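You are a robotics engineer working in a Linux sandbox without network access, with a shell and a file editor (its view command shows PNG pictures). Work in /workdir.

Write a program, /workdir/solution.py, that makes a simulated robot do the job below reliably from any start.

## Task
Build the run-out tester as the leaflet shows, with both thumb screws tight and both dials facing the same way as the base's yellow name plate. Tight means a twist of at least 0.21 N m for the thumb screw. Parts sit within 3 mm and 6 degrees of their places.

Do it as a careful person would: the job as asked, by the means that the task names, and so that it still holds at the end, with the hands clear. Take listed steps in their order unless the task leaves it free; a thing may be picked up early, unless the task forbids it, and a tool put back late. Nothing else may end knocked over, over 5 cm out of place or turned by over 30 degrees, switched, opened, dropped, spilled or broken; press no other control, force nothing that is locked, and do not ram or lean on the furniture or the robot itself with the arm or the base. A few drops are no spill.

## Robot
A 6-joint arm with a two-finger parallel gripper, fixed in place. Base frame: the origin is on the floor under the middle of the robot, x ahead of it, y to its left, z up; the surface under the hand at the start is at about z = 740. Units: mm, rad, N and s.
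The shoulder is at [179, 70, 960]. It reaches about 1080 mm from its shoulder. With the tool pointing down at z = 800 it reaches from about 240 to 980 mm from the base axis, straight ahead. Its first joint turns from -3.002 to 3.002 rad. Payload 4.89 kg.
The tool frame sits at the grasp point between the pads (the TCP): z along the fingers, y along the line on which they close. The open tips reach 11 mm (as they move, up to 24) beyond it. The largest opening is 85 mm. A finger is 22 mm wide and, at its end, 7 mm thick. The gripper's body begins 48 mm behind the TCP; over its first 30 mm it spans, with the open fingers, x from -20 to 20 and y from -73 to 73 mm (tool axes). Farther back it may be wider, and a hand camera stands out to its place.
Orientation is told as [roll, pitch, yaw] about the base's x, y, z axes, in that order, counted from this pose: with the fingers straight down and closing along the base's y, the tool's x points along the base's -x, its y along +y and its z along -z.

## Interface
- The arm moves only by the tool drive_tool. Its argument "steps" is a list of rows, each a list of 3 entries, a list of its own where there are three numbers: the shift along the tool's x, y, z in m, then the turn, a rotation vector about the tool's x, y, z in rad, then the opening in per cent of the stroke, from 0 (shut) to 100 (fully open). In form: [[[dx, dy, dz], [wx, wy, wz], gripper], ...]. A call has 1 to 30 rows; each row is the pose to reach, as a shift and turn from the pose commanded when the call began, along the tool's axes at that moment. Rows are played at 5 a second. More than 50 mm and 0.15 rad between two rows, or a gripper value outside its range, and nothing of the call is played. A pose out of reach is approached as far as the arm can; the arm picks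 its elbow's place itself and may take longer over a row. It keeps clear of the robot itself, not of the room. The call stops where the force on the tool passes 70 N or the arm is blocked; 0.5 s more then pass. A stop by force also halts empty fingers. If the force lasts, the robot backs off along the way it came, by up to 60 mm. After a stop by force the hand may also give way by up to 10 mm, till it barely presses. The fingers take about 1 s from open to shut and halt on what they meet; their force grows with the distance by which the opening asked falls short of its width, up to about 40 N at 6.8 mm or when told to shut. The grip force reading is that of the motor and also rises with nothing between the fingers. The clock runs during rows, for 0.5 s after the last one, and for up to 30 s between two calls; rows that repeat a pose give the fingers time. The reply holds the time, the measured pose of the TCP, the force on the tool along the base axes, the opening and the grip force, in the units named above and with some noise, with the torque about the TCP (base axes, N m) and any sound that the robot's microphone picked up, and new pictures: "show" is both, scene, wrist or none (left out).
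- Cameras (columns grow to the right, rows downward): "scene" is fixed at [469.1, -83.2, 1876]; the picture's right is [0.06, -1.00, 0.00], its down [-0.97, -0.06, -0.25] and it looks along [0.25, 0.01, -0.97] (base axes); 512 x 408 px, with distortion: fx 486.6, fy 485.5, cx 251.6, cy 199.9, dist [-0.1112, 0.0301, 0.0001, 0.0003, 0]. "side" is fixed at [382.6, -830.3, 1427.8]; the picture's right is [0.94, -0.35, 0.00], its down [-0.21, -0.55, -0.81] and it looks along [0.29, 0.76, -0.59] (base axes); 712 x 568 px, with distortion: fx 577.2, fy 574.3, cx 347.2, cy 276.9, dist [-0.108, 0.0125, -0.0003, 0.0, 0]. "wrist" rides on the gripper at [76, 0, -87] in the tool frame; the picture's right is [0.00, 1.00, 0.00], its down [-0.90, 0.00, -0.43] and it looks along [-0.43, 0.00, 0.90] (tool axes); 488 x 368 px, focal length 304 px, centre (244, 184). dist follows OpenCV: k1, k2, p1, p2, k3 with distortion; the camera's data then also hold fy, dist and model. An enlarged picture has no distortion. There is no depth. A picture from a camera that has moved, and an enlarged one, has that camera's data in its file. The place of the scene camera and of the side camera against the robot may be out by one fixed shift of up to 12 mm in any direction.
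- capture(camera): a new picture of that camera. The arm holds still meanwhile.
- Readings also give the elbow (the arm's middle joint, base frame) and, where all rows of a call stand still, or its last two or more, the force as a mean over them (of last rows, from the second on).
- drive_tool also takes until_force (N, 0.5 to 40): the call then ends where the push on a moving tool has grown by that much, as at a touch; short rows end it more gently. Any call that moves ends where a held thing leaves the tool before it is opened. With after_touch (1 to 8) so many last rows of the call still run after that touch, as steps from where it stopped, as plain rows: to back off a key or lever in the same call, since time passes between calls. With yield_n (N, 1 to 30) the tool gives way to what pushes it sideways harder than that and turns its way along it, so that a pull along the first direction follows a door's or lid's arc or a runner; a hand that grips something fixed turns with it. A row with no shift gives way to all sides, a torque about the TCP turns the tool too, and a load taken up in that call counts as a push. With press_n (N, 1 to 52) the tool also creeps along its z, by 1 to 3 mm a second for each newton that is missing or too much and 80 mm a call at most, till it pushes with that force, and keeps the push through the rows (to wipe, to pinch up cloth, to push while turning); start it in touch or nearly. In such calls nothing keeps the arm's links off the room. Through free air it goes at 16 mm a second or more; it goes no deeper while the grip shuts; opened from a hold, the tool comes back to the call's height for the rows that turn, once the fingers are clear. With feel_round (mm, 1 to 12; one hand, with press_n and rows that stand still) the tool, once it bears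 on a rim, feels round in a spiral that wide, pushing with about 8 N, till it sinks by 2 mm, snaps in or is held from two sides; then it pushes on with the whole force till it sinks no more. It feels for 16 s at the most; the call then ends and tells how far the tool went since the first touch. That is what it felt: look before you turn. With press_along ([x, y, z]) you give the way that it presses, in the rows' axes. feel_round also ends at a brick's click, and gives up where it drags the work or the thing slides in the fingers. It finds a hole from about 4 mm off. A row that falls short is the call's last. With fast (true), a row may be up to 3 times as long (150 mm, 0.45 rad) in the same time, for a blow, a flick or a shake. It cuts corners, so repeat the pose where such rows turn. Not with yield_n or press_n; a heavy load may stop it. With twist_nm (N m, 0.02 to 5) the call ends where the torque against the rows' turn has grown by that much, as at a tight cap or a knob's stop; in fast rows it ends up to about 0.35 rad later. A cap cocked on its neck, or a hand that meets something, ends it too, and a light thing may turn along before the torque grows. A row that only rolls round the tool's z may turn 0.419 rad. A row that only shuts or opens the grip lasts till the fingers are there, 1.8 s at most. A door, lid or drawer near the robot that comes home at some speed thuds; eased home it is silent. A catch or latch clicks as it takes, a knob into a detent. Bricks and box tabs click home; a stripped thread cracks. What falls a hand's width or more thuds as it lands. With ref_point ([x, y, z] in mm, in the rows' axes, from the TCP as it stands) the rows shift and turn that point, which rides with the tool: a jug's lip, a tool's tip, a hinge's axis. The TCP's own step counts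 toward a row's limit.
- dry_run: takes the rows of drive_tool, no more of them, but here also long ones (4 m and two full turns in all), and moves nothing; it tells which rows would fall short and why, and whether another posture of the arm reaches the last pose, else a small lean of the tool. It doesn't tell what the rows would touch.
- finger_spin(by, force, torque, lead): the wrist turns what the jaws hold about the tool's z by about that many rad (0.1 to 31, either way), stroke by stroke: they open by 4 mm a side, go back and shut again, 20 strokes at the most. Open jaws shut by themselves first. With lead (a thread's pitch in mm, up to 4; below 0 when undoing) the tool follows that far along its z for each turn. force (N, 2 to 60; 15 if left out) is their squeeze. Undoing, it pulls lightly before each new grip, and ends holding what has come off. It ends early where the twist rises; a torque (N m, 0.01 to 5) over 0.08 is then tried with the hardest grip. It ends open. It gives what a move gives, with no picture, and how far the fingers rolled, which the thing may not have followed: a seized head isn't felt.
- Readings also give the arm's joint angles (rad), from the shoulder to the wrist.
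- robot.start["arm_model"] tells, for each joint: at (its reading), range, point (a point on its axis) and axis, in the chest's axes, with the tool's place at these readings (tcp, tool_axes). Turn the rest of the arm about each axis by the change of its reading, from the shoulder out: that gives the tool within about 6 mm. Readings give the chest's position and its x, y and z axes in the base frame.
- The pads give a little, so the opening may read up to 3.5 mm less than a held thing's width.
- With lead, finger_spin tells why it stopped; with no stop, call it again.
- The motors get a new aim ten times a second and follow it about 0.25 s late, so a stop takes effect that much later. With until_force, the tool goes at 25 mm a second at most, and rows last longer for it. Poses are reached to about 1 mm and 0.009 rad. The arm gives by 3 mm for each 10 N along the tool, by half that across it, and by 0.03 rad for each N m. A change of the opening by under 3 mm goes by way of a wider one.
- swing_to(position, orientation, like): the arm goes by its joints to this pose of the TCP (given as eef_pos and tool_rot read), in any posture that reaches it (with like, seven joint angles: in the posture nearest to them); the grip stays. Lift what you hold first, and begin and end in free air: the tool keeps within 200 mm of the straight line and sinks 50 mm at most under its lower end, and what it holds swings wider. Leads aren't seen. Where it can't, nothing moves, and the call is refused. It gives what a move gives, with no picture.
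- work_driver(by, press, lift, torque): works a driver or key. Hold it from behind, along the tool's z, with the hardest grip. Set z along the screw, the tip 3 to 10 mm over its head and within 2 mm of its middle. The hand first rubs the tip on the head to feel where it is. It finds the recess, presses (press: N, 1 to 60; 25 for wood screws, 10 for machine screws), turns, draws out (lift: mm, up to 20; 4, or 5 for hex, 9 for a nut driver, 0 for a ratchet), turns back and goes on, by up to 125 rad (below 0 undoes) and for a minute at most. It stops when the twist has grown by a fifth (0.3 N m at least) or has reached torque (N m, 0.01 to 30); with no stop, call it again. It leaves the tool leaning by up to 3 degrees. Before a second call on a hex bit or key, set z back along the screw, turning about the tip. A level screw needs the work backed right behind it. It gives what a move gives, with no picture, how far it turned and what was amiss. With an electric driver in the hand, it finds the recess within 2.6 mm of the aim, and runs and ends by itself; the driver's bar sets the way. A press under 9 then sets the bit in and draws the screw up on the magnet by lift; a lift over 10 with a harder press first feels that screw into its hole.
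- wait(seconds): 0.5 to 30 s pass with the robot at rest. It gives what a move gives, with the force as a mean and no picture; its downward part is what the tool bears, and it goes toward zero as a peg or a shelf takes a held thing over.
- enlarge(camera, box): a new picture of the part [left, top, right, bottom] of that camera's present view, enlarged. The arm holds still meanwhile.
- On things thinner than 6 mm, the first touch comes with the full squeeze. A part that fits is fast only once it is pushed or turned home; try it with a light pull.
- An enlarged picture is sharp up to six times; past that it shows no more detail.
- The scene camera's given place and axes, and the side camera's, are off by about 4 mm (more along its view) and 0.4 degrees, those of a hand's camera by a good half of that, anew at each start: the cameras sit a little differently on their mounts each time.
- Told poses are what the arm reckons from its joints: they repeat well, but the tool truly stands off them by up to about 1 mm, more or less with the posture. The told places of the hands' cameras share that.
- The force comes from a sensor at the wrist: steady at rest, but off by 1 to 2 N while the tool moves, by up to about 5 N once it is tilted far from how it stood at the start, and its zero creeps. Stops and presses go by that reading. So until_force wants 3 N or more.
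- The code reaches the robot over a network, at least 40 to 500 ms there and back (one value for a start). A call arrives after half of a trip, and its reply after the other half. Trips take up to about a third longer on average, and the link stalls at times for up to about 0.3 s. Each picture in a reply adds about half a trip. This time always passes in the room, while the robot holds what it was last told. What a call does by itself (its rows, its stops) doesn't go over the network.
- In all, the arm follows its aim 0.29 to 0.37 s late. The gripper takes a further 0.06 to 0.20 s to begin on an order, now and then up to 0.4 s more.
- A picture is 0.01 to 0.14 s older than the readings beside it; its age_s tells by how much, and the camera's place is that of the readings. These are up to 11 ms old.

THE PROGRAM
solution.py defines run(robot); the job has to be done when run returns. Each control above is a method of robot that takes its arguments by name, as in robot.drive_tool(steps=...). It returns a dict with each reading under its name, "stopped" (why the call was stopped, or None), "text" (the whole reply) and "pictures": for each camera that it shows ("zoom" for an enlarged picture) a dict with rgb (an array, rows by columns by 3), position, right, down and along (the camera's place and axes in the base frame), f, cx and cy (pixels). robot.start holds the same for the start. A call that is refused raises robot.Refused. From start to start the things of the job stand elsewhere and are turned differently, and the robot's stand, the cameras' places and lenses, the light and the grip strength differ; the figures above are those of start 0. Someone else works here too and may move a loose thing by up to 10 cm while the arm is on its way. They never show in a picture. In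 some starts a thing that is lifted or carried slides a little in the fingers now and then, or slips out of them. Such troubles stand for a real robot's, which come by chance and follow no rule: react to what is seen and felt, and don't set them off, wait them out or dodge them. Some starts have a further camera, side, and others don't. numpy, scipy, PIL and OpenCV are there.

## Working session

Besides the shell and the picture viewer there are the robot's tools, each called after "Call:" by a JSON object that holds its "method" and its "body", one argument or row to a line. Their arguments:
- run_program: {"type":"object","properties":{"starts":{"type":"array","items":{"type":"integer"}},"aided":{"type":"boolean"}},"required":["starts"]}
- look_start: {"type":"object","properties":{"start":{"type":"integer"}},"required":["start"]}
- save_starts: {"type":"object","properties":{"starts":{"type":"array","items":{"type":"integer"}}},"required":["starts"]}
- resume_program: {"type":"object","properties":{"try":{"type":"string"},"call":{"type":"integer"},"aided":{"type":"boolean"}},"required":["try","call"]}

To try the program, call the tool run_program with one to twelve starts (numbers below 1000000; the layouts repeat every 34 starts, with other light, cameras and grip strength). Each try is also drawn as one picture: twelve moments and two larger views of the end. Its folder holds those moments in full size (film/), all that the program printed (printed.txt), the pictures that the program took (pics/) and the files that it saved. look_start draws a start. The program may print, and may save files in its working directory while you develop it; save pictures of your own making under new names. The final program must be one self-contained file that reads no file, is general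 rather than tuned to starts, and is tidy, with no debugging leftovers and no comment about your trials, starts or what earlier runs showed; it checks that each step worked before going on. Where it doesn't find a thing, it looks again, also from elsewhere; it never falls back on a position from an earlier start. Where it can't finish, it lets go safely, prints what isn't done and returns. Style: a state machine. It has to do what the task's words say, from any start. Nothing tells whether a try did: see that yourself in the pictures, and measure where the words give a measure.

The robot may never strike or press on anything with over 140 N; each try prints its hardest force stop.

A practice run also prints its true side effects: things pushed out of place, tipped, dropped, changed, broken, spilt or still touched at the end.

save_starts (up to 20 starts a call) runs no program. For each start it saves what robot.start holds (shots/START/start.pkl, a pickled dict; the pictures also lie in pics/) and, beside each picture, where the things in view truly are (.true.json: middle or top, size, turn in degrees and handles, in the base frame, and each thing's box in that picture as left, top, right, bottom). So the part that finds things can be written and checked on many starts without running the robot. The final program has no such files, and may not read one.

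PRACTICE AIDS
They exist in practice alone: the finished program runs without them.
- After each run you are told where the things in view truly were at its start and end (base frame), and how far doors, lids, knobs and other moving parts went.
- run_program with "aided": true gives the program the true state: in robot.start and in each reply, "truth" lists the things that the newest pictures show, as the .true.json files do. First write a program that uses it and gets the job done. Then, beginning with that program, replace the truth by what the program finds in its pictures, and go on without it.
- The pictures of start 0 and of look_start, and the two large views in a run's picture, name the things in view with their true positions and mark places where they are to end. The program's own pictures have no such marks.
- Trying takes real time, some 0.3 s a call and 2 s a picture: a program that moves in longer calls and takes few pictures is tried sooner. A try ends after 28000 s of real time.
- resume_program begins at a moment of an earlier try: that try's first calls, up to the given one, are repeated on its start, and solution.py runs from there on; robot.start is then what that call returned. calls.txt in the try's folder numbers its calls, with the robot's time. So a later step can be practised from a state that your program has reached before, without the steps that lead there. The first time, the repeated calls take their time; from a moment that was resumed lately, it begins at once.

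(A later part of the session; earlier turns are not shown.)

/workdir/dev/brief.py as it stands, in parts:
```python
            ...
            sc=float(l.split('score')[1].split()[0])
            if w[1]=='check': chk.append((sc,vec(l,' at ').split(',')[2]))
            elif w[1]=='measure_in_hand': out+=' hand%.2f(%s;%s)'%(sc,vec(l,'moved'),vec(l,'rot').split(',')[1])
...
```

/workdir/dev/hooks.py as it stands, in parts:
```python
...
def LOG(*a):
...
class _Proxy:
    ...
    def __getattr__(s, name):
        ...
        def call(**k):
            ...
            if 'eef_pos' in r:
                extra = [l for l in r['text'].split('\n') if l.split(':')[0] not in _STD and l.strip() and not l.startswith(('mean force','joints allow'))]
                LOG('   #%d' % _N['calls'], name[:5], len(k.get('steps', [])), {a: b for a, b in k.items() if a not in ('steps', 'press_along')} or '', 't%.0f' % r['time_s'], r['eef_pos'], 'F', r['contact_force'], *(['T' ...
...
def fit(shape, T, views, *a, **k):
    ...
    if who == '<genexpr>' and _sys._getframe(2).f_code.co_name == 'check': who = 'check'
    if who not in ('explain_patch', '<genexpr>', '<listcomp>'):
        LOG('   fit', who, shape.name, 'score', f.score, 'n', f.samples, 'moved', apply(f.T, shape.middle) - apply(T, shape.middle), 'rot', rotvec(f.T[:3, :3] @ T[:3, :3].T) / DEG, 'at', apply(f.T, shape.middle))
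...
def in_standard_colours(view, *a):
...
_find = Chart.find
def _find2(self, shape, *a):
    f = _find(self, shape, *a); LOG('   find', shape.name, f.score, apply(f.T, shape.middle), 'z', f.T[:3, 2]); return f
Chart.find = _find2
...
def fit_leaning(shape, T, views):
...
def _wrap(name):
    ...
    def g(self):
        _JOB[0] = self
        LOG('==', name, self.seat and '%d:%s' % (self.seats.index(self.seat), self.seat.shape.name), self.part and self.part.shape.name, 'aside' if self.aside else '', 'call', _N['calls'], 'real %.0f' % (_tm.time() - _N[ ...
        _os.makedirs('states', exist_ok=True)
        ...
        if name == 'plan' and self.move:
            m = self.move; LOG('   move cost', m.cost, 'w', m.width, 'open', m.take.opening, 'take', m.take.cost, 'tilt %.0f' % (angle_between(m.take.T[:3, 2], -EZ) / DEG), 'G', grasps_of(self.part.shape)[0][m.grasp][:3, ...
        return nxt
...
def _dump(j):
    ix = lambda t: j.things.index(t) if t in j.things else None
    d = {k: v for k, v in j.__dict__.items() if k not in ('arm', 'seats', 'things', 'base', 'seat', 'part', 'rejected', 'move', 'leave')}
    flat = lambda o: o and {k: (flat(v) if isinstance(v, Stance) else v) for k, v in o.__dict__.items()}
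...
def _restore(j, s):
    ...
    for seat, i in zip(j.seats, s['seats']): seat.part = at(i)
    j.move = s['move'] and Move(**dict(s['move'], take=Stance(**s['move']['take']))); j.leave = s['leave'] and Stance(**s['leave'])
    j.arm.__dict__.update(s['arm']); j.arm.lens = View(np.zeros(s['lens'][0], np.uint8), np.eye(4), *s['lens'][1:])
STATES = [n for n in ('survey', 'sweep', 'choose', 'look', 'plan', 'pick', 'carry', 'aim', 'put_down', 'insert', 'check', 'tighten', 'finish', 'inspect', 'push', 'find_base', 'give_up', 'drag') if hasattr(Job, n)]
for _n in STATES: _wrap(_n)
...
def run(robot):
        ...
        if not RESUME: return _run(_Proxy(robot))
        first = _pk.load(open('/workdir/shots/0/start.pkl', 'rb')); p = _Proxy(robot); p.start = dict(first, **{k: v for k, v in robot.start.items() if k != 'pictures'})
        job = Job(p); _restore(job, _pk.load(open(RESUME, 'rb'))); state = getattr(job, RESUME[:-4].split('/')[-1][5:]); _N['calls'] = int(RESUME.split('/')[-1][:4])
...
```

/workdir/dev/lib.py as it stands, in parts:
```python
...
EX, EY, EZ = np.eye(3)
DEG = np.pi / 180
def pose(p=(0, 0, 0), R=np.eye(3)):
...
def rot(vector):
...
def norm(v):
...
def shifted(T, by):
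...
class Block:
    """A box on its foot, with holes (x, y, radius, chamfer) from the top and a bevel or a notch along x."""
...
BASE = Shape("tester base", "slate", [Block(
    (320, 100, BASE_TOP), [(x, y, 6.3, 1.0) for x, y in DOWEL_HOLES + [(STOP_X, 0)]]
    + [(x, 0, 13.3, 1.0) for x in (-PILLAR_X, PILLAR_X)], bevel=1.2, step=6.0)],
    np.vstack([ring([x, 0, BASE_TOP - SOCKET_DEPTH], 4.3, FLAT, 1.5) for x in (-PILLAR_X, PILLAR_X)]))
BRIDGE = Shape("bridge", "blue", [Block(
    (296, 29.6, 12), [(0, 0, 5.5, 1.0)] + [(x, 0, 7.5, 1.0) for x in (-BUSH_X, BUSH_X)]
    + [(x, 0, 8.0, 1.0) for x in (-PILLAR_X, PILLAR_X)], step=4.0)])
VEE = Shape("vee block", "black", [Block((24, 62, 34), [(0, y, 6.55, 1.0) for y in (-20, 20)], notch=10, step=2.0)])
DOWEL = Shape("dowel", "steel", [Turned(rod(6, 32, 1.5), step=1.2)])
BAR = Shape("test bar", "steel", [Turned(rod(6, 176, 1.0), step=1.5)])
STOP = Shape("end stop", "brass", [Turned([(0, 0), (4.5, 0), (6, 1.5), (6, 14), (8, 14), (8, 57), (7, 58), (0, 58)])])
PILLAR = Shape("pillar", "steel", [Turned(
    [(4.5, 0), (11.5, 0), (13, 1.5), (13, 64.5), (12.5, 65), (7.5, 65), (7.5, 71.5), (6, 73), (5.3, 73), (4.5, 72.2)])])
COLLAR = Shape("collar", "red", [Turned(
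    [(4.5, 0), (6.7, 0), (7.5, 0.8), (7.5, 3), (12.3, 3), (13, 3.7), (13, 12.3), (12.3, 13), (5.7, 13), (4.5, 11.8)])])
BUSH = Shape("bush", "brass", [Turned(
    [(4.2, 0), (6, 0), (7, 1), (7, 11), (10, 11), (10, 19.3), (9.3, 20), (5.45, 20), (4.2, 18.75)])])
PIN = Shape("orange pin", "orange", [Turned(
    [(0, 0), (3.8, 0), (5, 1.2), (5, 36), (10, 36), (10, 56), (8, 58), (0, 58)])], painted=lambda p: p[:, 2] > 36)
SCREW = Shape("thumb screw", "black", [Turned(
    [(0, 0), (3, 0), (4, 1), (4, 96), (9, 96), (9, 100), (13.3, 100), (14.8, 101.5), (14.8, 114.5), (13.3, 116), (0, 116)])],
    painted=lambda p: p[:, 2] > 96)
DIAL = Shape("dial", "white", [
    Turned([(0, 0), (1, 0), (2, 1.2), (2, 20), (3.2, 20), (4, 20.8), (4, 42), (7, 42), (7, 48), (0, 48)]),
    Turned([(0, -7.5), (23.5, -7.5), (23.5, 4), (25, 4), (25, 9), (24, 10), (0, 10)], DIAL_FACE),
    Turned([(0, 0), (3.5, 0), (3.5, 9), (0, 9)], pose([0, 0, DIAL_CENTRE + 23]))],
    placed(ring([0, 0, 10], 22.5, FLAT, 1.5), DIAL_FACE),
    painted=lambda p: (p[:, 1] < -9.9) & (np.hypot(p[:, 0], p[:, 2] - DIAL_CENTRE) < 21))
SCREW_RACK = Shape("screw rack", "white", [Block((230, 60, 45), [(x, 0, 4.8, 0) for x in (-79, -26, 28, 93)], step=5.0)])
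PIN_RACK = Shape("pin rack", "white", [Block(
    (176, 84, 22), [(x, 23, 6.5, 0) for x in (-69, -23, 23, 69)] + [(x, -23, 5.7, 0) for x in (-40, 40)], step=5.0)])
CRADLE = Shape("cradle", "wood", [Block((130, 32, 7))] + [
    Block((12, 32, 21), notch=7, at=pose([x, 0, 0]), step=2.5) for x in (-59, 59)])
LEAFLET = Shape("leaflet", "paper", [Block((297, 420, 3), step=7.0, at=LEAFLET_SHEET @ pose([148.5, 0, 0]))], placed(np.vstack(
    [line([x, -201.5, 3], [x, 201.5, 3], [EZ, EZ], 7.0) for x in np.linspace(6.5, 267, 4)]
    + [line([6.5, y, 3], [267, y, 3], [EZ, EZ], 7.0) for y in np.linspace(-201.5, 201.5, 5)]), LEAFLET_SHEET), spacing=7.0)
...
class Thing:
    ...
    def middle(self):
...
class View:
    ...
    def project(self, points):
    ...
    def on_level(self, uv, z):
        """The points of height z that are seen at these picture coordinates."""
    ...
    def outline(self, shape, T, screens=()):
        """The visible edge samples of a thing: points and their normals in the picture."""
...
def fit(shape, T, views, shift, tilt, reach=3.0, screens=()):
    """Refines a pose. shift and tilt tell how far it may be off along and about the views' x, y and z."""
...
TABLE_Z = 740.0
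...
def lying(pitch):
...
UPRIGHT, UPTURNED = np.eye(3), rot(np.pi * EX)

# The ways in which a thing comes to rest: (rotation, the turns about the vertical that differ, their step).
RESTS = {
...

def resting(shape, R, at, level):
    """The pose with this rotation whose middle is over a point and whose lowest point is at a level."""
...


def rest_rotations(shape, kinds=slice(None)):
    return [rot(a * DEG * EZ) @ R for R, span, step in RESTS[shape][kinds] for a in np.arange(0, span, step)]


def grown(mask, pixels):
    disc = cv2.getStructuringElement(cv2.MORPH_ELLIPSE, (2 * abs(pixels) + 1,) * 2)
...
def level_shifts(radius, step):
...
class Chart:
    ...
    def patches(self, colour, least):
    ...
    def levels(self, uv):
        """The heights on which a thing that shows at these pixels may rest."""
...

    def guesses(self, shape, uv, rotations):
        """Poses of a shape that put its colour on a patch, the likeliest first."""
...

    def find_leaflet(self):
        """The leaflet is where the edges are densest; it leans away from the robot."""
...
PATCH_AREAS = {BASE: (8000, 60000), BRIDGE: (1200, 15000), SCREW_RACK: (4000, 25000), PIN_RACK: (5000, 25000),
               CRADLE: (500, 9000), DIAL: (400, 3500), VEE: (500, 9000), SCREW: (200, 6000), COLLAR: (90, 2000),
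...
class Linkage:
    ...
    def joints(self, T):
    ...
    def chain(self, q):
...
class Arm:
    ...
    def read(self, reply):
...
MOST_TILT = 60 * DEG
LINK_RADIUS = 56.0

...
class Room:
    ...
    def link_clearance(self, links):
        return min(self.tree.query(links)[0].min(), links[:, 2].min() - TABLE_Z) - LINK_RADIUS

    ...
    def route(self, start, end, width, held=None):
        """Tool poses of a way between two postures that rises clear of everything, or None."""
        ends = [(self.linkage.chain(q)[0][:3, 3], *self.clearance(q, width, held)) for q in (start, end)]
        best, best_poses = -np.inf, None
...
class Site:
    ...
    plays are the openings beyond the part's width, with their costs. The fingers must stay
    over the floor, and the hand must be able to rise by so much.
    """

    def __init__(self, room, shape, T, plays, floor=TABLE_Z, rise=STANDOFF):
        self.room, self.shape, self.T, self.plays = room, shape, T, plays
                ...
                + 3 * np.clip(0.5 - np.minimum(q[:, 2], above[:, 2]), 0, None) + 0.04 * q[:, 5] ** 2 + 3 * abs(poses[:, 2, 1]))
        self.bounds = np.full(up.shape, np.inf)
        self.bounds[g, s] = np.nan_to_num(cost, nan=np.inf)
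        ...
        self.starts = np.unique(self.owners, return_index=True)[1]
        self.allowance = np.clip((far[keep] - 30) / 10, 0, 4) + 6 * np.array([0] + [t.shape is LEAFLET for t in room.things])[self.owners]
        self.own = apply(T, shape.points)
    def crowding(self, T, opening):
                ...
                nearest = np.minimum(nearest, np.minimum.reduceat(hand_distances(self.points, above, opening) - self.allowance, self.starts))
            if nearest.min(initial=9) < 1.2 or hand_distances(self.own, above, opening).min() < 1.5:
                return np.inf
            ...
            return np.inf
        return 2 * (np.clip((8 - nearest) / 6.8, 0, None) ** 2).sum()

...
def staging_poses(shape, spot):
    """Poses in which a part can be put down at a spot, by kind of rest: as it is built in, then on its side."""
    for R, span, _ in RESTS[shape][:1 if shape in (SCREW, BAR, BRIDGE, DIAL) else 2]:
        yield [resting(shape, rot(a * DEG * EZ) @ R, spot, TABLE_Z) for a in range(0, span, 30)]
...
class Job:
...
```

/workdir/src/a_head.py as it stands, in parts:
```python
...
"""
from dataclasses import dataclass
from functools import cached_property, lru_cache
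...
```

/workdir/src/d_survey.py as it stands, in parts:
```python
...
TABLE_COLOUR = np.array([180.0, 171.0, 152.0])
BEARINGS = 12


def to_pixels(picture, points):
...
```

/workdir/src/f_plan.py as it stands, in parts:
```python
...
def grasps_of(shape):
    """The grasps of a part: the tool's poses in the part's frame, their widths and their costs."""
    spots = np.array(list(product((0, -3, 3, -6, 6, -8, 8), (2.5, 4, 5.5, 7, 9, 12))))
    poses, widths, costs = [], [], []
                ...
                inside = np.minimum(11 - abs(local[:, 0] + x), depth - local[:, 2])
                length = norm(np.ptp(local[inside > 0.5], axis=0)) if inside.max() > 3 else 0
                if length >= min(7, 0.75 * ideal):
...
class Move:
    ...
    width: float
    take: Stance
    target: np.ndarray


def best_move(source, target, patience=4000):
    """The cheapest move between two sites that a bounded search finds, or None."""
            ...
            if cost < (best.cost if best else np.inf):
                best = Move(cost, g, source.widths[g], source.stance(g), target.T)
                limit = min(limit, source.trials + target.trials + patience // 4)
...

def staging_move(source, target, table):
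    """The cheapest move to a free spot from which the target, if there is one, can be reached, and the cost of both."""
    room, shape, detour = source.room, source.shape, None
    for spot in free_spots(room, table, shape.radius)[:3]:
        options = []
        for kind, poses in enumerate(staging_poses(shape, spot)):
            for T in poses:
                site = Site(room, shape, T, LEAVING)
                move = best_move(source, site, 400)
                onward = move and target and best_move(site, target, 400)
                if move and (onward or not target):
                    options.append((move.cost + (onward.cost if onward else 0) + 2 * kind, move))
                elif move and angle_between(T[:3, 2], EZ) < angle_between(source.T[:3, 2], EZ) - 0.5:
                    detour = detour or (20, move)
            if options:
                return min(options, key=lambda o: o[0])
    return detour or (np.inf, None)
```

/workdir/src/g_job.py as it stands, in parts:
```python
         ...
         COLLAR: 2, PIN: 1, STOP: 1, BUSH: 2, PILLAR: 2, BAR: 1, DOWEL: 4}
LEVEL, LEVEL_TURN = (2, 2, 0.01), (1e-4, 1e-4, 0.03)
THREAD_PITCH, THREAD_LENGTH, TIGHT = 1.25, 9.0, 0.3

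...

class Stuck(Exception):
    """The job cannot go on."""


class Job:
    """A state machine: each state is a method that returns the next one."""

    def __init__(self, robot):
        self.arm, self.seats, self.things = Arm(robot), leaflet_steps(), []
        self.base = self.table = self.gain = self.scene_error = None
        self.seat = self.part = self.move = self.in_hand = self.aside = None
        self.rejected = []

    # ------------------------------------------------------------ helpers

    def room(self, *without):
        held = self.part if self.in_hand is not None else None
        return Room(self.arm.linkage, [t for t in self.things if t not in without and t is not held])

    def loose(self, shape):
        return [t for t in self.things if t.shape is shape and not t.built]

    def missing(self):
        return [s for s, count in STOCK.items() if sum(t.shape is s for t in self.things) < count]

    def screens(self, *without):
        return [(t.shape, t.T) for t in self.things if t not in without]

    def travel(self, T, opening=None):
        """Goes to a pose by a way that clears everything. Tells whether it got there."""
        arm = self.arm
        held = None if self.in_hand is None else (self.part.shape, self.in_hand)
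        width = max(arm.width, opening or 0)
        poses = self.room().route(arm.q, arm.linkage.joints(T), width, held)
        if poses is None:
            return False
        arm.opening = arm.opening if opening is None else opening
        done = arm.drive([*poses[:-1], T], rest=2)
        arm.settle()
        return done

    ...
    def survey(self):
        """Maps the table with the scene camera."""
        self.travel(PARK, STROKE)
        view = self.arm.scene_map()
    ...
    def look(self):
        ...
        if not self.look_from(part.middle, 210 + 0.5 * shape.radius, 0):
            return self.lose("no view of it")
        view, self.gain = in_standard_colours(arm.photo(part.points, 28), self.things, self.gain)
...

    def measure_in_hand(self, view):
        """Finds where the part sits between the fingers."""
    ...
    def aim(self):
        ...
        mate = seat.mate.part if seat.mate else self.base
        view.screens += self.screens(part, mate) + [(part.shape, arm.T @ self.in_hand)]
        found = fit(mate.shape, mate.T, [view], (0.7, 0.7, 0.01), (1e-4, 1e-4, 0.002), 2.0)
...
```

```bash
cd /workdir && python3 - <<'E'
import re
def sub(f,a,b,n=1):
    s=open(f).read(); assert s.count(a)>=1,(f,a); open(f,'w').write(s.replace(a,b) if n==0 else s.replace(a,b,n))
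B,C,D,E_,F='src/b_shapes.py','src/c_vision.py','src/d_survey.py','src/e_arm.py','src/f_plan.py'
sub(B,'''[Block((130, 32, 7))] + [
    Block((12, 32, 21), notch=7, at=pose([x, 0, 0]), step=2.5) for x in (-59, 59)])''','''[Block((140, 32, 5))] + [Block((12, 32, 13), at=pose([x, 0, 0])) for x in (-60, 60)]
               + [Block((12, 9, 5), at=pose([x, y, 13]), step=2.5) for x, y in product((-60, 60), (-11.5, 11.5))])''')
s=open(D).read()
a=s.index('# The ways in which a thing comes to rest'); b=s.index('def resting(')
s=s[:a]+'''# The ways in which a thing comes to rest: its rotation, the turns about the vertical
# that differ, their step, and how much better than the usual way this one must fit.
RESTS = {
    BASE: [(UPRIGHT, 360, 1.5, 0)], BRIDGE: [(UPRIGHT, 180, 1.5, 0)], CRADLE: [(UPRIGHT, 180, 3, 0)],
    SCREW_RACK: [(UPRIGHT, 360, 2, 0)], PIN_RACK: [(UPRIGHT, 360, 2, 0)],
    VEE: [(UPRIGHT, 180, 6, 0), (lying(0), 360, 8, 0.05), (UPTURNED, 180, 8, 0.2), (rot(90 * DEG * EX), 360, 8, 0.1)],
    DOWEL: [(UPRIGHT, 1, 1, 0), (lying(0), 180, 8, 0)],
    BAR: [(lying(0), 180, 1.5, 0)],
    STOP: [(UPRIGHT, 1, 1, 0), (lying(0), 360, 6, 0), (UPTURNED, 1, 1, 0.1)],
    PILLAR: [(UPRIGHT, 1, 1, 0), (lying(0), 360, 5, 0)],
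    COLLAR: [(UPRIGHT, 1, 1, 0), (lying(0), 360, 12, 0.03), (UPTURNED, 1, 1, 0.05)],
    BUSH: [(UPRIGHT, 1, 1, 0), (lying(0), 360, 12, 0.03), (lying(16), 360, 12, 0.03), (UPTURNED, 1, 1, 0.05)],
    PIN: [(UPRIGHT, 1, 1, 0), (lying(8), 360, 6, 0), (lying(0), 360, 6, 0), (UPTURNED, 1, 1, 0.05)],
    SCREW: [(lying(6), 360, 3, 0), (UPTURNED, 1, 1, 0.1)],
    DIAL: [(rot(-90 * DEG * EX), 360, 3, 0), (rot(90 * DEG * EX), 360, 4, 0.1)],
}


@dataclass
class Find:
    """A pose that a picture suggests for a thing. The handicap of its way of resting is taken off the score."""
    T: np.ndarray
    score: float
    handicap: float


'''+s[b:]
a=s.index('def rest_rotations('); b=s.index('def grown(')
s=s[:a]+s[b:]
a=s.index('    def guesses('); b=s.index('    def find_leaflet(')
s=s[:a]+'''    def guesses(self, shape, uv):
        """Poses of a shape that put its colour on a patch, the likeliest first, each with its kind of rest."""
        found = []
        rotations = [(kind, rot(a * DEG * EZ) @ R) for kind, (R, span, step, _) in enumerate(RESTS[shape])
                     for a in np.arange(0, span, step)]
        for level, (kind, R) in product(self.levels(uv), rotations):
            T = resting(shape, R, self.view.on_level(uv.mean(0), level), level)
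            tints = self.tints(shape, T)
            if shape.colour in tints:
                points = tints[shape.colour]
                patch = self.view.on_level(uv, points[:, 2].mean()) - points.mean(0)
                excess = norm(patch - patch.mean(0)).max() - norm(points - points.mean(0)).max()
                shifts = patch.mean(0) + level_shifts(3 + abs(excess), max(1.2, abs(excess) / 9))
                if excess > 15:
                    shifts = np.vstack([shifts, patch[::len(patch) // 500 + 1]])
                scores = self.likeness(tints, shifts)
                found.append((scores.max(), shifted(T, shifts[scores.argmax()]), kind))
        return sorted(found, key=lambda f: -f[0])

    def rating(self, shape, T, shifts=np.zeros((1, 3))):
        return 0.7 * self.responses.scores(shape, T, shifts) + 0.3 * self.likeness(self.tints(shape, T), shifts)

    def explain_patch(self, shape, uv):
        """The poses of a shape that best account for a patch of its colour, one for each likely kind of rest."""
        guesses, shifts = self.guesses(shape, uv), level_shifts(5.0, np.clip(1.5 * self.pixel, 0.5, 0.7))
        rated, best = [], {}
        for rank, (likeness, T, kind) in enumerate(guesses):
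            if (rank < 150 or RESTS[shape][kind][1] == 1) and likeness > max(guesses[0][0] - 0.35, -0.2):
                scores = self.rating(shape, T, shifts) - RESTS[shape][kind][3]
                rated.append((scores.max(), shifted(T, shifts[scores.argmax()]), kind))
        rated.sort(key=lambda r: -r[0])
        for rank, (score, T, kind) in enumerate(rated):
            if rank < (8 if shape.radius > 80 else 3) or kind not in best and score > rated[0][0] - 0.15:
                fitted, handicap = fit(shape, T, [self.view], (3, 3, 0.01), (1e-4, 1e-4, 0.05), 2.0).T, RESTS[shape][kind][3]
                options = [Find(T, score, handicap), Find(fitted, self.rating(shape, fitted)[0] + 0.01 - handicap, handicap)]
                best[kind] = max(options + [best.get(kind, options[0])], key=lambda f: f.score)
        return list(best.values())

    def find(self, shape, least_score):
        """The places that a shape may have in what is left of the view, the likeliest first."""
        least, most = PATCH_AREAS[shape]
        found = []
        for uv in [p for p in self.patches(shape.colour, least / self.pixel ** 2) if len(p) * self.pixel ** 2 < most][:14]:
            key = shape, len(uv), *uv[0]
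            if key not in self.accounts:
                self.accounts[key] = self.explain_patch(shape, uv)
            found += self.accounts[key]
        return sorted((f for f in found if f.score > least_score), key=lambda f: -f.score)

'''+s[b:]
open(D,'w').write(s)

sub(F,'LINK_RADIUS = 56.0','LINK_RADIUS = 62.0\nLEAST_CLEARANCE = 2.2')
sub(F,'''        return min(self.tree.query(links)[0].min(), links[:, 2].min() - TABLE_Z) - LINK_RADIUS''',
'''        """How far the arm's links are from all things. The forearm needs extra room over the table."""
        return min(self.tree.query(links)[0].min(), links[:12, 2].min() - TABLE_Z - 45, links[:, 2].min() - TABLE_Z) - LINK_RADIUS''')
sub(F,'''        ends = [(self.linkage''','''        if not np.isfinite(end).all():
            return None
        ends = [(self.linkage''')
sub(F,'''    over the floor, and the hand must be able to rise by so much.
''','''    over the floor, and the hand must be able to rise by so much. misses are tool poses to keep away from.
''')
sub(F,'floor=TABLE_Z, rise=STANDOFF):','floor=TABLE_Z, rise=STANDOFF, misses=()):')
sub(F,'''        self.bounds = np.full(up.shape''','''        for miss in misses:
            cost += 3 * ((norm((poses - miss)[:, :3, 3]) < 12) & (abs(poses[:, :3, 1] @ miss[:3, 1]) > 0.93))
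        self.bounds = np.full(up.shape''')
sub(F,"+ 6 * np.array([0] + [t.shape is LEAFLET","+ 3 * np.array([0] + [t.shape is LEAFLET")
sub(F,'nearest.min(initial=9) < 1.2 or','nearest.min(initial=9) < LEAST_CLEARANCE or')
sub(F,'(8 - nearest) / 6.8','(8 - nearest) / 5.5')
sub(F,'for R, span, _ in RESTS','for R, span, *_ in RESTS')
E
cat > dev/plan0.py <<'E'
"""offline helper: job=offline(run,state)"""
from util import *
import lib,types
src=open('/workdir/dev/hooks.py').read()
exec(src[src.index('_SH = '):src.index('STATES = ')])
def offline(run,state):
    r=types.SimpleNamespace(start=pickle.load(open('/workdir/shots/0/start.pkl','rb')))
    j=Job(r); s=pickle.load(open(glob.glob(f'/workdir/runs/{run}/states/{state}*')[0],'rb')); _restore(j,s); j.arm.q=s['q']; j.arm.T=j.arm.goal
    return j
E
python3 dev/build.py; python3 dev/brief.py 009_start8 | cut -c1-150 | head -12; ls runs/009_start8/states | tr '\n' ' '; grep photo runs/009_start8/log.txt | tail -8 | tr '\n' ' '
```

```text
##### 009_start8
survey   #0 r0 c0.59
look 0:dowel dowel #29 r110 f0.76 l0.71 cost1.42 t0 p0.79(-2.2,-0.9) c0.45 hand0.69(0.8,0.1,-0.1;-1.2) a0.45(-0.3,0.7) INS z798.1 F(-0.1,-0.7,1.1) z79
look 1:dowel dowel #48 r157 f0.76 l0.77 l0.61 lean0.70 !!no grasp
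look 1:dowel bridge aside #52 r166 f0.64 l0.61 l0.55 lean0.64 !!no grasp
look 1:dowel dowel aside #56 r177 f0.71 l0.75 l0.54 lean0.65 !!no grasp
look 1:dowel bridge aside #60 r188 f0.66 l0.61 l0.56 lean0.64 !!no grasp
look 1:dowel dowel aside #64 r201 f0.73 l0.74 l0.54 lean0.66 !!no grasp
look 1:dowel bridge aside #68 r215 f0.65 l0.62 l0.57 lean0.68 !!no grasp
look 1:dowel dowel aside #72 r228 f0.72 l0.75 l0.55 lean0.67 !!no grasp
look 1:dowel bridge aside #76 r239 f0.66 l0.61 l0.56 lean0.66 !!no grasp
look 1:dowel dowel aside #80 r252 f0.75 l0.76 l0.53 lean0.65 !!no grasp
0029_choose.pkl 0029_look.pkl 0041_insert.pkl 0048_choose.pkl 0048_look.pkl 0052_look.pkl 0056_look.pkl 0060_look.pkl 0064_look.pkl 0068_look.pkl 0072_look.pkl 0076_look.pkl 0080_look.pkl 0084_look.pkl 0088_look.pkl    photo p027 #78 f 304    photo p028 #80 f 353    photo p029 #82 f 965    photo p030 #84 f 1166    photo p031 #86 f 304    photo p032 #88 f 354    photo p033 #90 f 970    photo p034 #92 f 1169 
```

```bash
cd /workdir/dev; cat > s.py <<'E'
from show import *
ims=[]
for run,tag in (('009_start8','p027'),('009_start8','p028'),('009_start8','p030')):
    v=view(run,tag); im=(255*(v.rgb/255.)**0.7).astype(np.uint8)
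    for t in v.things:
        p,_=v.outline(t.shape,t.T)
        for a,b in v.project(p)[0]: cv2.circle(im,(int(a*8-4),int(b*8-4)),6,(0,255,0),-1,cv2.LINE_AA,3)
    ims.append(im)
sheet(ims,'/tmp/a.png',1480)
for t in v.things:
    if t.shape in (LEAFLET,BRIDGE) or t is v.part: print(t.shape.name,t.T[:3,3],t.T[:3,0],t.T[:3,2])
E
python3 s.py
```

```text
leaflet [1035.99    7.02  740.13] [ 1.   -0.01 -0.  ] [ 0. -0.  1.]
bridge [975.54   8.17 737.83] [0.03 1.   0.01] [-0.07 -0.01  1.  ]
dowel [1029.5   130.44  746.  ] [ 0. -0. -1.] [-1.    0.06 -0.  ]
```

View /tmp/a.png

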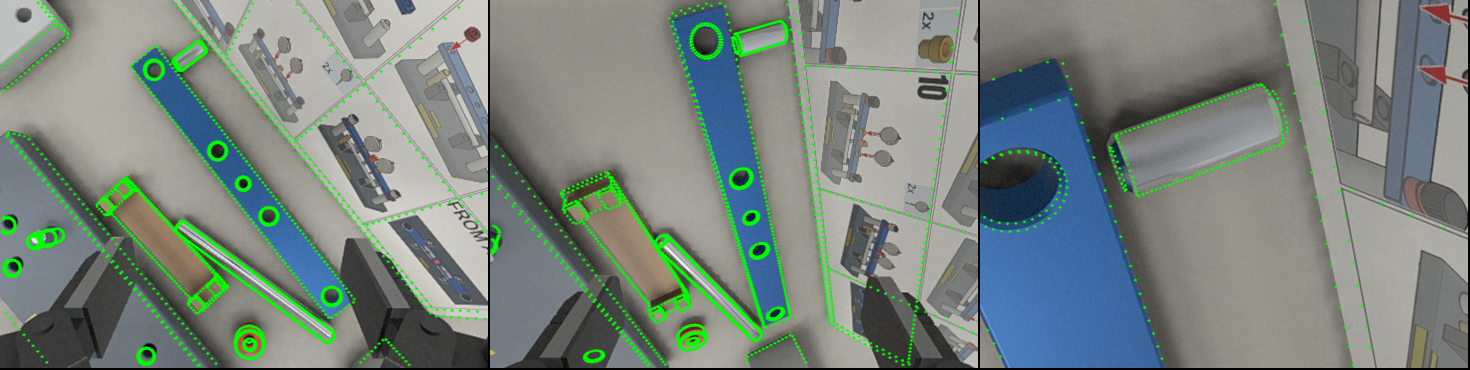

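```bash
cd /workdir/dev; cat > s.py <<'E'
from plan0 import *
from show import view
j=offline('009_start8','0052_look')
for shape in (DOWEL,BRIDGE):
    part=max(j.loose(shape),key=lambda t:t.middle[0]); room=j.room(part); print(part.middle,part.T[:3,2])
    src=Site(room,shape,part.T,TAKING); own=grasps_of(shape)[2]
    ok=np.nonzero(np.isfinite(src.least))[0]; print(shape.name,len(own),len(ok))
    t=time.time(); res=sorted((own[g]+src.stance(g).cost,g) for g in ok); print(time.time()-t,src.trials,sum(np.isfinite(r[0]) for r in res))
    for c,g in res[:3]:
        s=src.stance(g)
        if s.T is not None: print(c,own[g],s.T[:3,3],s.T[:3,2],s.T[:3,0],s.opening)
    for g in ok[np.argsort((own+src.least)[ok])][:4]:
        T=src.twins[src.bounds[g].argmin()]@src.grasps[g]; op=src.widths[g]+6
        print('  b',own[g],src.least[g],T[:3,3],T[:3,2],[(t.shape.name,round(hand_distances(t.points,T,op).min(),1)) for t in room.things if hand_distances(t.points,T,op).min()<12],room.link_clearance(room.linkage.chain(room.linkage.joints(T))[1]))
E
python3 s.py
```

```text
[1013.25  131.47  745.34] [ 1.   -0.06 -0.  ]
dowel 1835 3
0.020940065383911133 9 1
8.44377088861966 3.4047405692946366 [1000.42  132.22  767.97] [ 0.38 -0.02 -0.92] [-0.92  0.05 -0.38] 18
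  b 3.4047405692946366 1.3341574632097757 [1000.42  132.22  767.97] [ 0.38 -0.02 -0.92] [('bridge', np.float64(2.2))] 105.62757505426632
  b 3.4047405692946375 1.3439258993344383 [1020.38  131.06  767.95] [ 0.38 -0.02 -0.92] [('leaflet', np.float64(1.0))] 91.94128261212839
  b 2.7472370506286627 2.0183038362393844 [997.45 132.39 766.77] [ 0.13 -0.01 -0.99] [('bridge', np.float64(0.0))] 81.28233623072825
[973.33   6.35 746.  ] [-0.  0.  1.]
bridge 20160 690
16.91777753829956 690 690
0.8581180414151216 0.05 [973.33   6.35 766.78] [ 0. -0. -1.] [ 0.03  1.   -0.  ] 45.6
0.8581180414151216 0.05 [973.33   6.35 766.78] [ 0. -0. -1.] [ 0.03  1.   -0.  ] 45.6
0.9411367320209738 0.14 [973.23   3.36 766.78] [ 0. -0. -1.] [ 0.03  1.   -0.  ] 45.6
  b 0.05 0.8081180414151216 [973.33   6.35 766.78] [ 0. -0. -1.] [] 83.58955516307574
  b 0.05 0.8081180414151216 [973.33   6.35 766.78] [ 0. -0. -1.] [] 83.58955516307574
  b 0.14 0.8011367320209738 [973.23   3.36 766.78] [ 0. -0. -1.] [] 83.66955851891942
  b 0.14 0.8011367320209739 [973.23   3.36 766.78] [ 0. -0. -1.] [] 83.66955851891942
```

```bash
cd /workdir && python3 - <<'E'
def sub(f,a,b,n=1):
    s=open(f).read(); assert s.count(a)>=1,(f,a); open(f,'w').write(s.replace(a,b) if n==0 else s.replace(a,b,n))
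B,C,D,E_,F,G='src/b_shapes.py','src/c_vision.py','src/d_survey.py','src/e_arm.py','src/f_plan.py','src/g_job.py'
sub(F,'(2.5, 4, 5.5, 7, 9, 12))))','np.arange(2.5, 8, 0.5) if shape is DOWEL else (2.5, 4, 5.5, 7))))\n    spots = np.vstack([spots, list(product((0, -3, 3, -6, 6), (9, 12)))])')
sub(F,'if inside.max() > 3 else 0','if inside.max() > 2.6 else 0')
sub(F,'''    take: Stance
    target: np.ndarray
''','''    take: Stance
    source: np.ndarray
    target: np.ndarray
    aside: bool = False
''')
sub(F,'source.stance(g), target.T)','source.stance(g), source.T, target.T)')
s=open(F).read(); a=s.index('def staging_move(')
s=s[:a]+'''def staging_move(source, target, table):
    """The cheapest move to a free spot from which the target, if there is one, can be reached. Its cost is that of both."""
    room, shape, detour = source.room, source.shape, None
    for spot in free_spots(room, table, shape.radius)[:3]:
        options = []
        for kind, poses in enumerate(staging_poses(shape, spot)):
            for T in poses:
                site = Site(room, shape, T, LEAVING)
                move = best_move(source, site, 400)
                onward = move and target and best_move(site, target, 400)
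                if move and (onward or not target):
                    options.append(replace(move, aside=True, cost=move.cost + (onward.cost if onward else 0) + 2 * kind + 1))
                elif move and angle_between(T[:3, 2], EZ) < angle_between(source.T[:3, 2], EZ) - 0.5:
                    detour = detour or replace(move, aside=True, cost=20)
            if options:
                return cheapest(options)
    return detour


def cheapest(moves):
    return min(filter(None, moves), key=lambda m: m.cost, default=None)
'''
open(F,'w').write(s)
sub('src/a_head.py','from dataclasses import dataclass','from dataclasses import dataclass, replace')
s=open(G).read()
head=s[:s.index('class Stuck(')]
body='''class Stuck(Exception):
    """The job cannot go on."""


class Job:
    """A state machine: each state is a method that returns the next one."""

    def __init__(self, robot):
        self.arm, self.seats, self.things = Arm(robot), leaflet_steps(), []
        self.base = self.table = self.gain = self.scene_error = None
        self.seat = self.part = self.move = self.leave = self.in_hand = None
        self.in_the_way = False
        self.phantoms, self.misses = [], []

    # ------------------------------------------------------------ helpers

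    def others(self, *without):
        """The things on the table, but for these and the one in the hand."""
        return [t for t in self.things if t not in without and (t is not self.part or self.in_hand is None)]

    def room(self, *without):
        return Room(self.arm.linkage, self.others(*without))

    def screens(self, *without):
        held = [] if self.in_hand is None or self.part in without else [(self.part.shape, self.arm.T @ self.in_hand)]
        return [(t.shape, t.T) for t in self.others(*without)] + held

    def loose(self, shape):
        return [t for t in self.things if t.shape is shape and not t.built]

    def missing(self):
        return [s for s, count in STOCK.items() if sum(t.shape is s for t in self.things) < count]

    def neighbours(self, part, distance):
        """The things within a distance of a part, the nearest first."""
        tree = cKDTree(part.points)
        gaps = {t: tree.query(t.points[::3], distance_upper_bound=distance)[0].min() for t in self.others(part)
                if norm(t.middle - part.middle) < t.shape.radius + part.shape.radius + distance}
        return sorted((t for t in gaps if gaps[t] < distance), key=gaps.get)

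    def burdens(self, part):
        """The loose parts that lie on a part."""
        above = (part.points[::2, None] + np.outer(np.arange(4, 60, 3), EZ)).reshape(-1, 3)
        return [t for t in self.neighbours(part, 30) if t.shape in GRIPS and not t.built and t.middle[2] > part.middle[2] - 2
                and t.shape.inside(apply(inv(t.T), above), -1.0).sum() > 3]

    def travel(self, T, opening=STROKE):
        """Goes to a pose by a way that clears everything; an empty hand takes that opening. Tells whether it got there."""
        arm = self.arm
        held = None if self.in_hand is None else (self.part.shape, self.in_hand)
        poses = self.room().route(arm.q, arm.linkage.joints(T), arm.width if held else max(arm.width, opening), held)
        if poses is None:
            return False
        arm.opening = arm.opening if held else opening
        done = arm.drive([*poses[:-1], T], rest=2)
        arm.settle()
        return done

    def look_from(self, target, distance, slant, avoid=None):
        T = self.room(self.part).viewpoint(target, distance, slant, self.arm.mount, self.arm.q, STROKE, avoid)
        return T is not None and self.travel(T)

    def chart(self, points=None, margin=0):
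        """A picture of the hand camera in which to find things."""
        view, self.gain = in_standard_colours(self.arm.photo(points, margin), self.things, self.gain)
        return Chart(view)

    def move_base(self, T):
        change = T @ inv(self.base.T)
        for thing in self.things:
            thing.T = change @ thing.T if thing.built else thing.T

    def seat_pose(self, seat):
        T = self.base.T @ seat.place
        if seat.mate:
            mate, nominal = seat.mate.part.T, self.base.T @ seat.mate.place
            point = apply(mate @ inv(nominal), T[:3, 3]) if seat.mate.shape is BRIDGE else mate[:3, 3]
            T = pose([*point[:2], T[2, 3]], T[:3, :3])
        return T

    def seat_site(self, room):
        seat = self.seat
        return Site(room, seat.shape, self.seat_pose(seat), LEAVING, self.base.T[2, 3] + seat.floor, seat.depth + 45)

    def holding(self):
        return self.move.width - 4.5 < self.arm.width < self.move.width + 3

    def setback(self, what):
        print(f"{self.seat.shape.name}: {what}")
        self.seat.setbacks += 1
        if self.seat.setbacks > 10:
            raise Stuck(what)

    def start_over(self, what):
        """Gives up what is known of the loose things' places."""
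        self.setback(what)
        self.part = self.in_hand = None
        return self.survey

    # ------------------------------------------------------------ finding things

    def survey(self):
        """Maps the table with the scene camera."""
        self.travel(PARK)
        view = self.arm.scene_map()
        if self.scene_error is None:
            self.calibrate(view)
        view.T = self.scene_error @ view.T
        chart = Chart(view)
        leaflet = Thing(LEAFLET, chart.find_leaflet().T)
        chart.explain(leaflet)
        self.table = chart.table_outline()
        chart.keep_to(self.table)
        for base in chart.find(BASE, 0.35)[:1]:
            if gap(base.T, self.base.T)[0] > 3:
                self.move_base(base.T)
        built = [t for t in self.things if t.built]
        for thing in built:
            chart.explain(thing)
        self.things = [leaflet, *built] + [self.part] * (self.in_hand is not None)
        self.take_stock(chart)
        return self.choose if self.in_hand is None else self.carry

    def take_stock(self, chart):
        """Adds the missing things that a chart shows."""
        for shape in STOCK:
            while shape in self.missing():
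                found = [Thing(shape, f.T) for f in chart.find(shape, 0.28)]
                found = [t for t in found if all(p.shape is not shape or norm(t.middle - p.middle) > 10 for p in self.phantoms)]
                if not found:
                    break
                self.things.append(found[0])
                chart.explain(found[0])

    def calibrate(self, scene):
        """Finds the errors of both cameras' given places from pictures of the base."""
        arm, chart = self.arm, Chart(scene)
        leaflet = Thing(LEAFLET, chart.find_leaflet().T)
        chart.explain(leaflet)
        seen = fit(BASE, chart.find(BASE, 0)[0].T, [scene], (5, 5, 20), LEVEL_TURN)
        self.base = Thing(BASE, pose([*seen.T[:2, 3], TABLE_Z], seen.T[:3, :3]), True)
        self.things, views = [leaflet, self.base], []
        outward = azimuth(seen.T[:3, 3] - arm.linkage.shoulder)
        for height, yaw in ((260, -1.7), (260, 0), (260, 1.7), (135, 1.7), (135, 0), (135, -1.7)):
            if self.travel(pose(self.base.T[:3, 3] + height * EZ, rot((outward + yaw) * EZ) @ TOOL_DOWN)):
                views.append(arm.photo())
        poses = [self.base.T @ turn(a * DEG * EZ) for a in (-1, 0, 1)]
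        rough = search(BASE, poses, [Responses(v, 3.0) for v in views[:3]], 35, 1.5)[0]
        error, (found,) = fit_mount([(BASE, rough.T, views, True)], 5.0)
        if found.score < 0.3:
            raise Stuck("the base was not found")
        arm.mount, self.base.T = arm.mount @ error, found.T
        self.scene_error = found.T @ inv(seen.T)
        self.gain = in_standard_colours(views[1], self.things, None)[1]

    def sweep(self):
        """Goes over the table with the hand camera for a part that the scene camera does not show."""
        spots = [np.array([x, y, TABLE_Z]) for x, y in product(range(460, 1100, 190), range(-600, 520, 220))]
        spots = [p for p in spots if cv2.pointPolygonTest(self.table[:, :2].astype(np.float32), p[:2], True) > -40]
        for spot in sorted(spots, key=lambda p: norm(p - self.base.middle)):
            if self.look_from(spot, 300, 10 * DEG * (self.seat.setbacks % 3)):
                chart = self.chart()
                chart.keep_to(self.table)
                for thing in self.things:
                    chart.explain(thing)
                self.take_stock(chart)
            if self.loose(self.seat.shape):
                return self.choose
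        self.phantoms = []
        return self.start_over("it was not found")

    # ------------------------------------------------------------ choosing

    def choose(self):
        """Picks the next seat and a part for it."""
        seat = next((s for s in self.seats if s.part is None), None)
        if seat is not self.seat:
            self.seat, self.misses = seat, []
        if seat is None:
            return self.finish
        parts = self.loose(seat.shape)
        if not parts:
            self.part = None
            return self.sweep
        if self.part not in parts:
            self.part = min(parts, key=lambda t: (len(self.burdens(t)), len(self.neighbours(t, 20)), norm(t.middle - self.base.middle)))
        self.in_the_way = False
        return self.look

    def look(self):
        """Measures the part and its neighbours with the hand camera, from two sides where there is doubt."""
        part, shape = self.part, self.part.shape
        distance = 210 + 0.5 * shape.radius
        if not self.look_from(part.middle, distance, 0):
            return self.start_over("there is no view of it")
        chart = self.chart(part.points, 32)
        views = [chart.view]
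        for thing in self.neighbours(part, 110):
            if not thing.built:
                found = fit(thing.shape, thing.T, views, (1.5, 1.5, 0.01), (1e-4, 1e-4, 0.005), 2.5, self.screens(thing))
                thing.T = found.T if found.score > 0.4 and found.samples > 40 else thing.T
            chart.explain(thing)
        finds = chart.find(shape, 0.25)
        if not finds:
            self.phantoms.append(part)
            return self.start_over("it is not where it was")
        finds = [f for f in finds if f.score > finds[0].score - 0.1 and norm(apply(f.T, shape.middle) - apply(finds[0].T, shape.middle)) < 25]
        found = fit(shape, finds[0].T, views, LEVEL, LEVEL_TURN, 1.5)
        part.T = found.T
        if len(finds) > 1 or found.score < 0.5 or self.neighbours(part, 6):
            if self.look_from(part.middle, distance, 40 * DEG, unit(part.middle - chart.view.eye)):
                views.append(self.arm.photo(np.vstack([part.points, part.points + 25 * EZ]), 15))
                for view in views:
                    view.screens += self.screens(part)
                part.T = likeliest_pose(shape, finds, views)
        return self.plan

    def best_way(self, room, part, to_seat):
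        """The best move that brings a part to the seat or nearer to it, or else just out of the way."""
        target, move = self.seat_site(room) if to_seat else None, None
        sideways = unit(np.cross(part.middle - self.arm.linkage.shoulder, EZ))
        for lean in (0, 8 * DEG, 16 * DEG) if part.shape is BRIDGE else (0,):
            T = turned_about(part.T, part.middle, rot(lean * sideways))
            source = Site(room, part.shape, shifted(T, 12 * lean * EZ), TAKING, misses=self.misses)
            move = target and best_move(source, target)
            if not move or move.cost > 8:
                move = cheapest([move, staging_move(source, target, self.table)])
            if move:
                break
        return move

    def plan(self):
        """Chooses how to move the part, or which other part to set aside first."""
        part, to_seat = self.part, not self.in_the_way
        first = self.burdens(part)[:1]
        if not first:
            self.move = self.best_way(self.room(part), part, to_seat)
            cost = self.move.cost if self.move else np.inf
            for other in [t for t in self.neighbours(part, 45) if t.shape in GRIPS and not t.built][:3]:
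                if not self.move or self.move.take.cost > 3:
                    steps = self.best_way(self.room(part, other), part, to_seat), self.best_way(self.room(other), other, False)
                    if all(steps) and steps[0].cost + steps[1].cost + 0.5 < cost:
                        cost, first = steps[0].cost + steps[1].cost + 0.5, [other]
        if first:
            self.setback(f"a {first[0].shape.name} is in the way")
            self.part, self.in_the_way = first[0], True
            return self.look
        return self.pick if self.move else self.start_over("there is no way to grip it")

    # ------------------------------------------------------------ moving a part

    def pick(self):
        """Checks the part's place from just above, grips it and lifts it."""
        arm, part, take = self.arm, self.part, self.move.take
        if not self.travel(shifted(take.T, STANDOFF * EZ), take.opening):
            self.misses.append(take.T)
            return self.start_over("the way to it is blocked")
        found = fit(part.shape, part.T, [arm.photo(part.points)], (2, 2, 0.1), LEVEL_TURN, 2.5, self.screens(part))
        if found.score < 0.3:
            self.setback("it has moved")
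            return self.look
        T, held = found.T @ inv(part.T) @ take.T, inv(take.T) @ self.move.source
        part.T = found.T
        arm.line(shifted(T, 35 * EZ), rest=0)
        arm.line(T, 4.0, until_force=6)
        trouble = "the fingers met something"
        if gap(arm.T, T)[0] < 2.5:
            held = shifted(held, (inv(arm.T) @ T)[:3, 3] * [1, 0, 1])
            arm.grip(0)
            trouble = None if self.holding() else "the grip failed"
        if trouble:
            self.misses.append(T)
            arm.grip(take.opening)
            arm.rise(STANDOFF)
            self.setback(trouble)
            return self.look
        self.in_hand = held
        arm.rise(STANDOFF)
        return self.carry if self.holding() else self.start_over("it slipped out")

    def carry(self):
        """Brings the part over its target, and checks that the base is where it was."""
        arm, room, aside = self.arm, self.room(), self.move.aside
        site = Site(room, self.part.shape, self.move.target, LEAVING) if aside else self.seat_site(room)
        self.leave = site.stance(self.move.grasp)
        if self.leave.T is None:
            raise Stuck("there is no room at the seat")
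        arrived = self.travel(shifted(self.leave.T, (45 + (0 if aside else self.seat.depth)) * EZ))
        if not self.holding():
            return self.start_over("it slipped out")
        if not arrived:
            self.setback("the way to the seat is blocked")
            return self.survey
        if not aside:
            found = fit(BASE, self.base.T, [arm.photo()], (3, 3, 0.01), LEVEL_TURN, 4.0, self.screens(self.base))
            if found.score < 0.2:
                self.setback("the base is not where it was")
                return self.survey
            self.move_base(found.T)
        return self.aim

'''
rest=s[s.index('    def measure_in_hand('):]
rest=rest.replace('self.aside','self.move.aside').replace('self.lose(','self.start_over(').replace("view.screens += self.screens(part, mate) + [(part.shape, arm.T @ self.in_hand)]","view.screens += self.screens(mate)").replace('self.travel(PARK, STROKE)','self.travel(PARK)')
open(G,'w').write(head+body+rest)
open(D,'a').write('''

def likeliest_pose(shape, finds, views):
    """Which of the poses that the first view suggests, or which leaning one near them, all the views bear out best."""
    fits = [fit(shape, f.T, views, LEVEL, LEVEL_TURN, 1.5) for f in finds]
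    plain = max(zip(fits, finds), key=lambda pair: pair[0].score - pair[1].handicap)[0]
    leaning = fit_leaning(shape, plain.T, views)
    raised = (apply(leaning.T, shape.points) - apply(plain.T, shape.points))[:, 2]
    return leaning.T if leaning.score > plain.score + 0.07 and abs(raised).max() > 4 else plain.T
''')
sub(G,'LEVEL, LEVEL_TURN = (2, 2, 0.01), (1e-4, 1e-4, 0.03)\n','')
sub(D,'BEARINGS = 12\n','BEARINGS = 12\nLEVEL, LEVEL_TURN = (2, 2, 0.01), (1e-4, 1e-4, 0.03)\n')
H='dev/hooks.py'
sub(H,'''    f = _find(self, shape, *a); LOG('   find', shape.name, f.score, apply(f.T, shape.middle), 'z', f.T[:3, 2]); return f''','''    fs = _find(self, shape, *a)
    for f in fs[:1]: LOG('   find', shape.name, f.score, apply(f.T, shape.middle), 'z', f.T[:3, 2], 'next', [('%.2f' % g.score, '%.1f' % g.T[2, 2]) for g in fs[1:3]])
    return fs''')
sub(H,"'aside' if self.aside else '', 'call'","'aside' if self.in_the_way else '', 'call'")
sub(H,"'aside' if self.aside else '')","'aside' if m.aside else '')")
sub(H,"'rejected'","'phantoms'")
sub(H,"    if who not in ('explain_patch'","    if who == 'look' and shape is not _JOB[0].part.shape: who = 'nb'\n    if who not in ('explain_patch'")
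sub(H,"not l.startswith(('mean force','joints allow'))","not l.startswith(('mean force','joints allow','hardest press','stops so far','stopped in'))")
sub(H,"    j.move = s['move'] and Move(**dict(s['move'],","    j.move = s['move'] and Move(**dict({'source': None, **s['move']},")
sub('dev/brief.py',"            if w[1]=='check':","            if w[1]=='nb': pass\n            elif w[1]=='check':")
E
python3 dev/build.py; cd dev; cat > s.py <<'E'
from plan0 import *
for run,st,shape in (('009_start8','0052_look',DOWEL),('009_start5','0178_look',BAR)):
    j=offline(run,st); j.part=max(j.loose(shape),key=lambda t:t.middle[0]); t=time.time(); n=j.plan(); m=j.move
    print(n.__name__,j.part.shape.name,time.time()-t, m and (m.cost,m.take.cost,m.aside,m.take.T[:3,3],m.take.T[:3,2],m.take.opening))
E
python3 s.py
```

```text
dowel: there is no way to grip itTraceback (most recent call last):
  File "/workdir/dev/s.py", line 4, in <module>
    print(n.__name__,j.part.shape.name,time.time()-t, m and (m.cost,m.take.cost,m.aside,m.take.T[:3,3],m.take.T[:3,2],m.take.opening))
                     ^^^^^^^^^^^^
AttributeError: 'NoneType' object has no attribute 'shape'
```

```bash
cd /workdir/dev; cat > s.py <<'E'
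from plan0 import *
j=offline('009_start8','0052_look')
part=max(j.loose(DOWEL),key=lambda t:t.middle[0]); br=j.loose(BRIDGE)[0]
print([t.shape.name for t in j.neighbours(part,45)])
for room,p,ts in ((j.room(part,br),part,True),(j.room(br),br,False)):
    t=time.time(); m=j.best_way(room,p,ts); print(time.time()-t,m and (m.cost,m.take.cost))
room=j.room(part,br); src=Site(room,DOWEL,part.T,TAKING); own=grasps_of(DOWEL)[2]
ok=np.nonzero(np.isfinite(src.least))[0]; print(len(own),len(ok))
spots=free_spots(room,j.table,20); print(spots[:3])
for c,g in sorted((own[g]+src.stance(g).cost,g) for g in ok)[:6]:
    s=src.stance(g); print(c,own[g],s.T is not None and (s.T[:3,3],s.T[:3,2],hand_lowest(s.T,12,slice(2))))
    print([[round(Site(room,DOWEL,T,LEAVING).least[g],1) for T in poses] for poses in staging_poses(DOWEL,spots[0])])
E
python3 s.py
```

```text
['bridge', 'leaflet']
1.7016181945800781 None
0.832517147064209 None
3918 12
[array([520., 320., 740.]), array([540.,   0., 740.]), array([520., 460., 740.])]
3.5427407373385034 2.3444142871298324 (array([1003.52,  132.04,  767.67]), array([ 0.26, -0.01, -0.97]), np.float64(741.1582913236989))
[[np.float64(inf)], [np.float64(0.8), np.float64(0.8), np.float64(0.8), np.float64(0.9), np.float64(0.9), np.float64(0.8)]]
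3.584556683412304 2.4060285709567224 (array([1005.57,  131.92,  767.7 ]), array([ 0.26, -0.01, -0.97]), np.float64(741.1912875150986))
[[np.float64(inf)], [np.float64(0.8), np.float64(0.8), np.float64(0.8), np.float64(0.9), np.float64(0.9), np.float64(0.8)]]
3.82039987938271 2.911914287129832 (array([1003.39,  132.04,  768.15]), array([ 0.26, -0.01, -0.97]), np.float64(741.6413594855135))
[[np.float64(inf)], [np.float64(0.5), np.float64(0.5), np.float64(0.5), np.float64(0.6), np.float64(0.6), np.float64(0.6)]]
3.8622158251844345 2.973528570956723 (array([1005.45,  131.92,  768.18]), array([ 0.26, -0.01, -0.97]), np.float64(741.674355676913))
[[np.float64(inf)], [np.float64(0.5), np.float64(0.5), np.float64(0.5), np.float64(0.6), np.float64(0.6), np.float64(0.5)]]
4.712350329909377 3.5592531435684545 (array([1002.45,  132.1 ,  768.27]), array([ 0.38, -0.02, -0.92]), np.float64(741.4284960565591))
[[np.float64(inf)], [np.float64(0.8), np.float64(0.8), np.float64(0.8), np.float64(0.8), np.float64(0.9), np.float64(0.8)]]
4.738898032504412 3.4047405692946366 (array([1000.42,  132.22,  767.97]), array([ 0.38, -0.02, -0.92]), np.float64(741.1267299824322))
[[np.float64(inf)], [np.float64(1.0), np.float64(0.9), np.float64(1.0), np.float64(1.0), np.float64(1.0), np.float64(1.0)]]
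```

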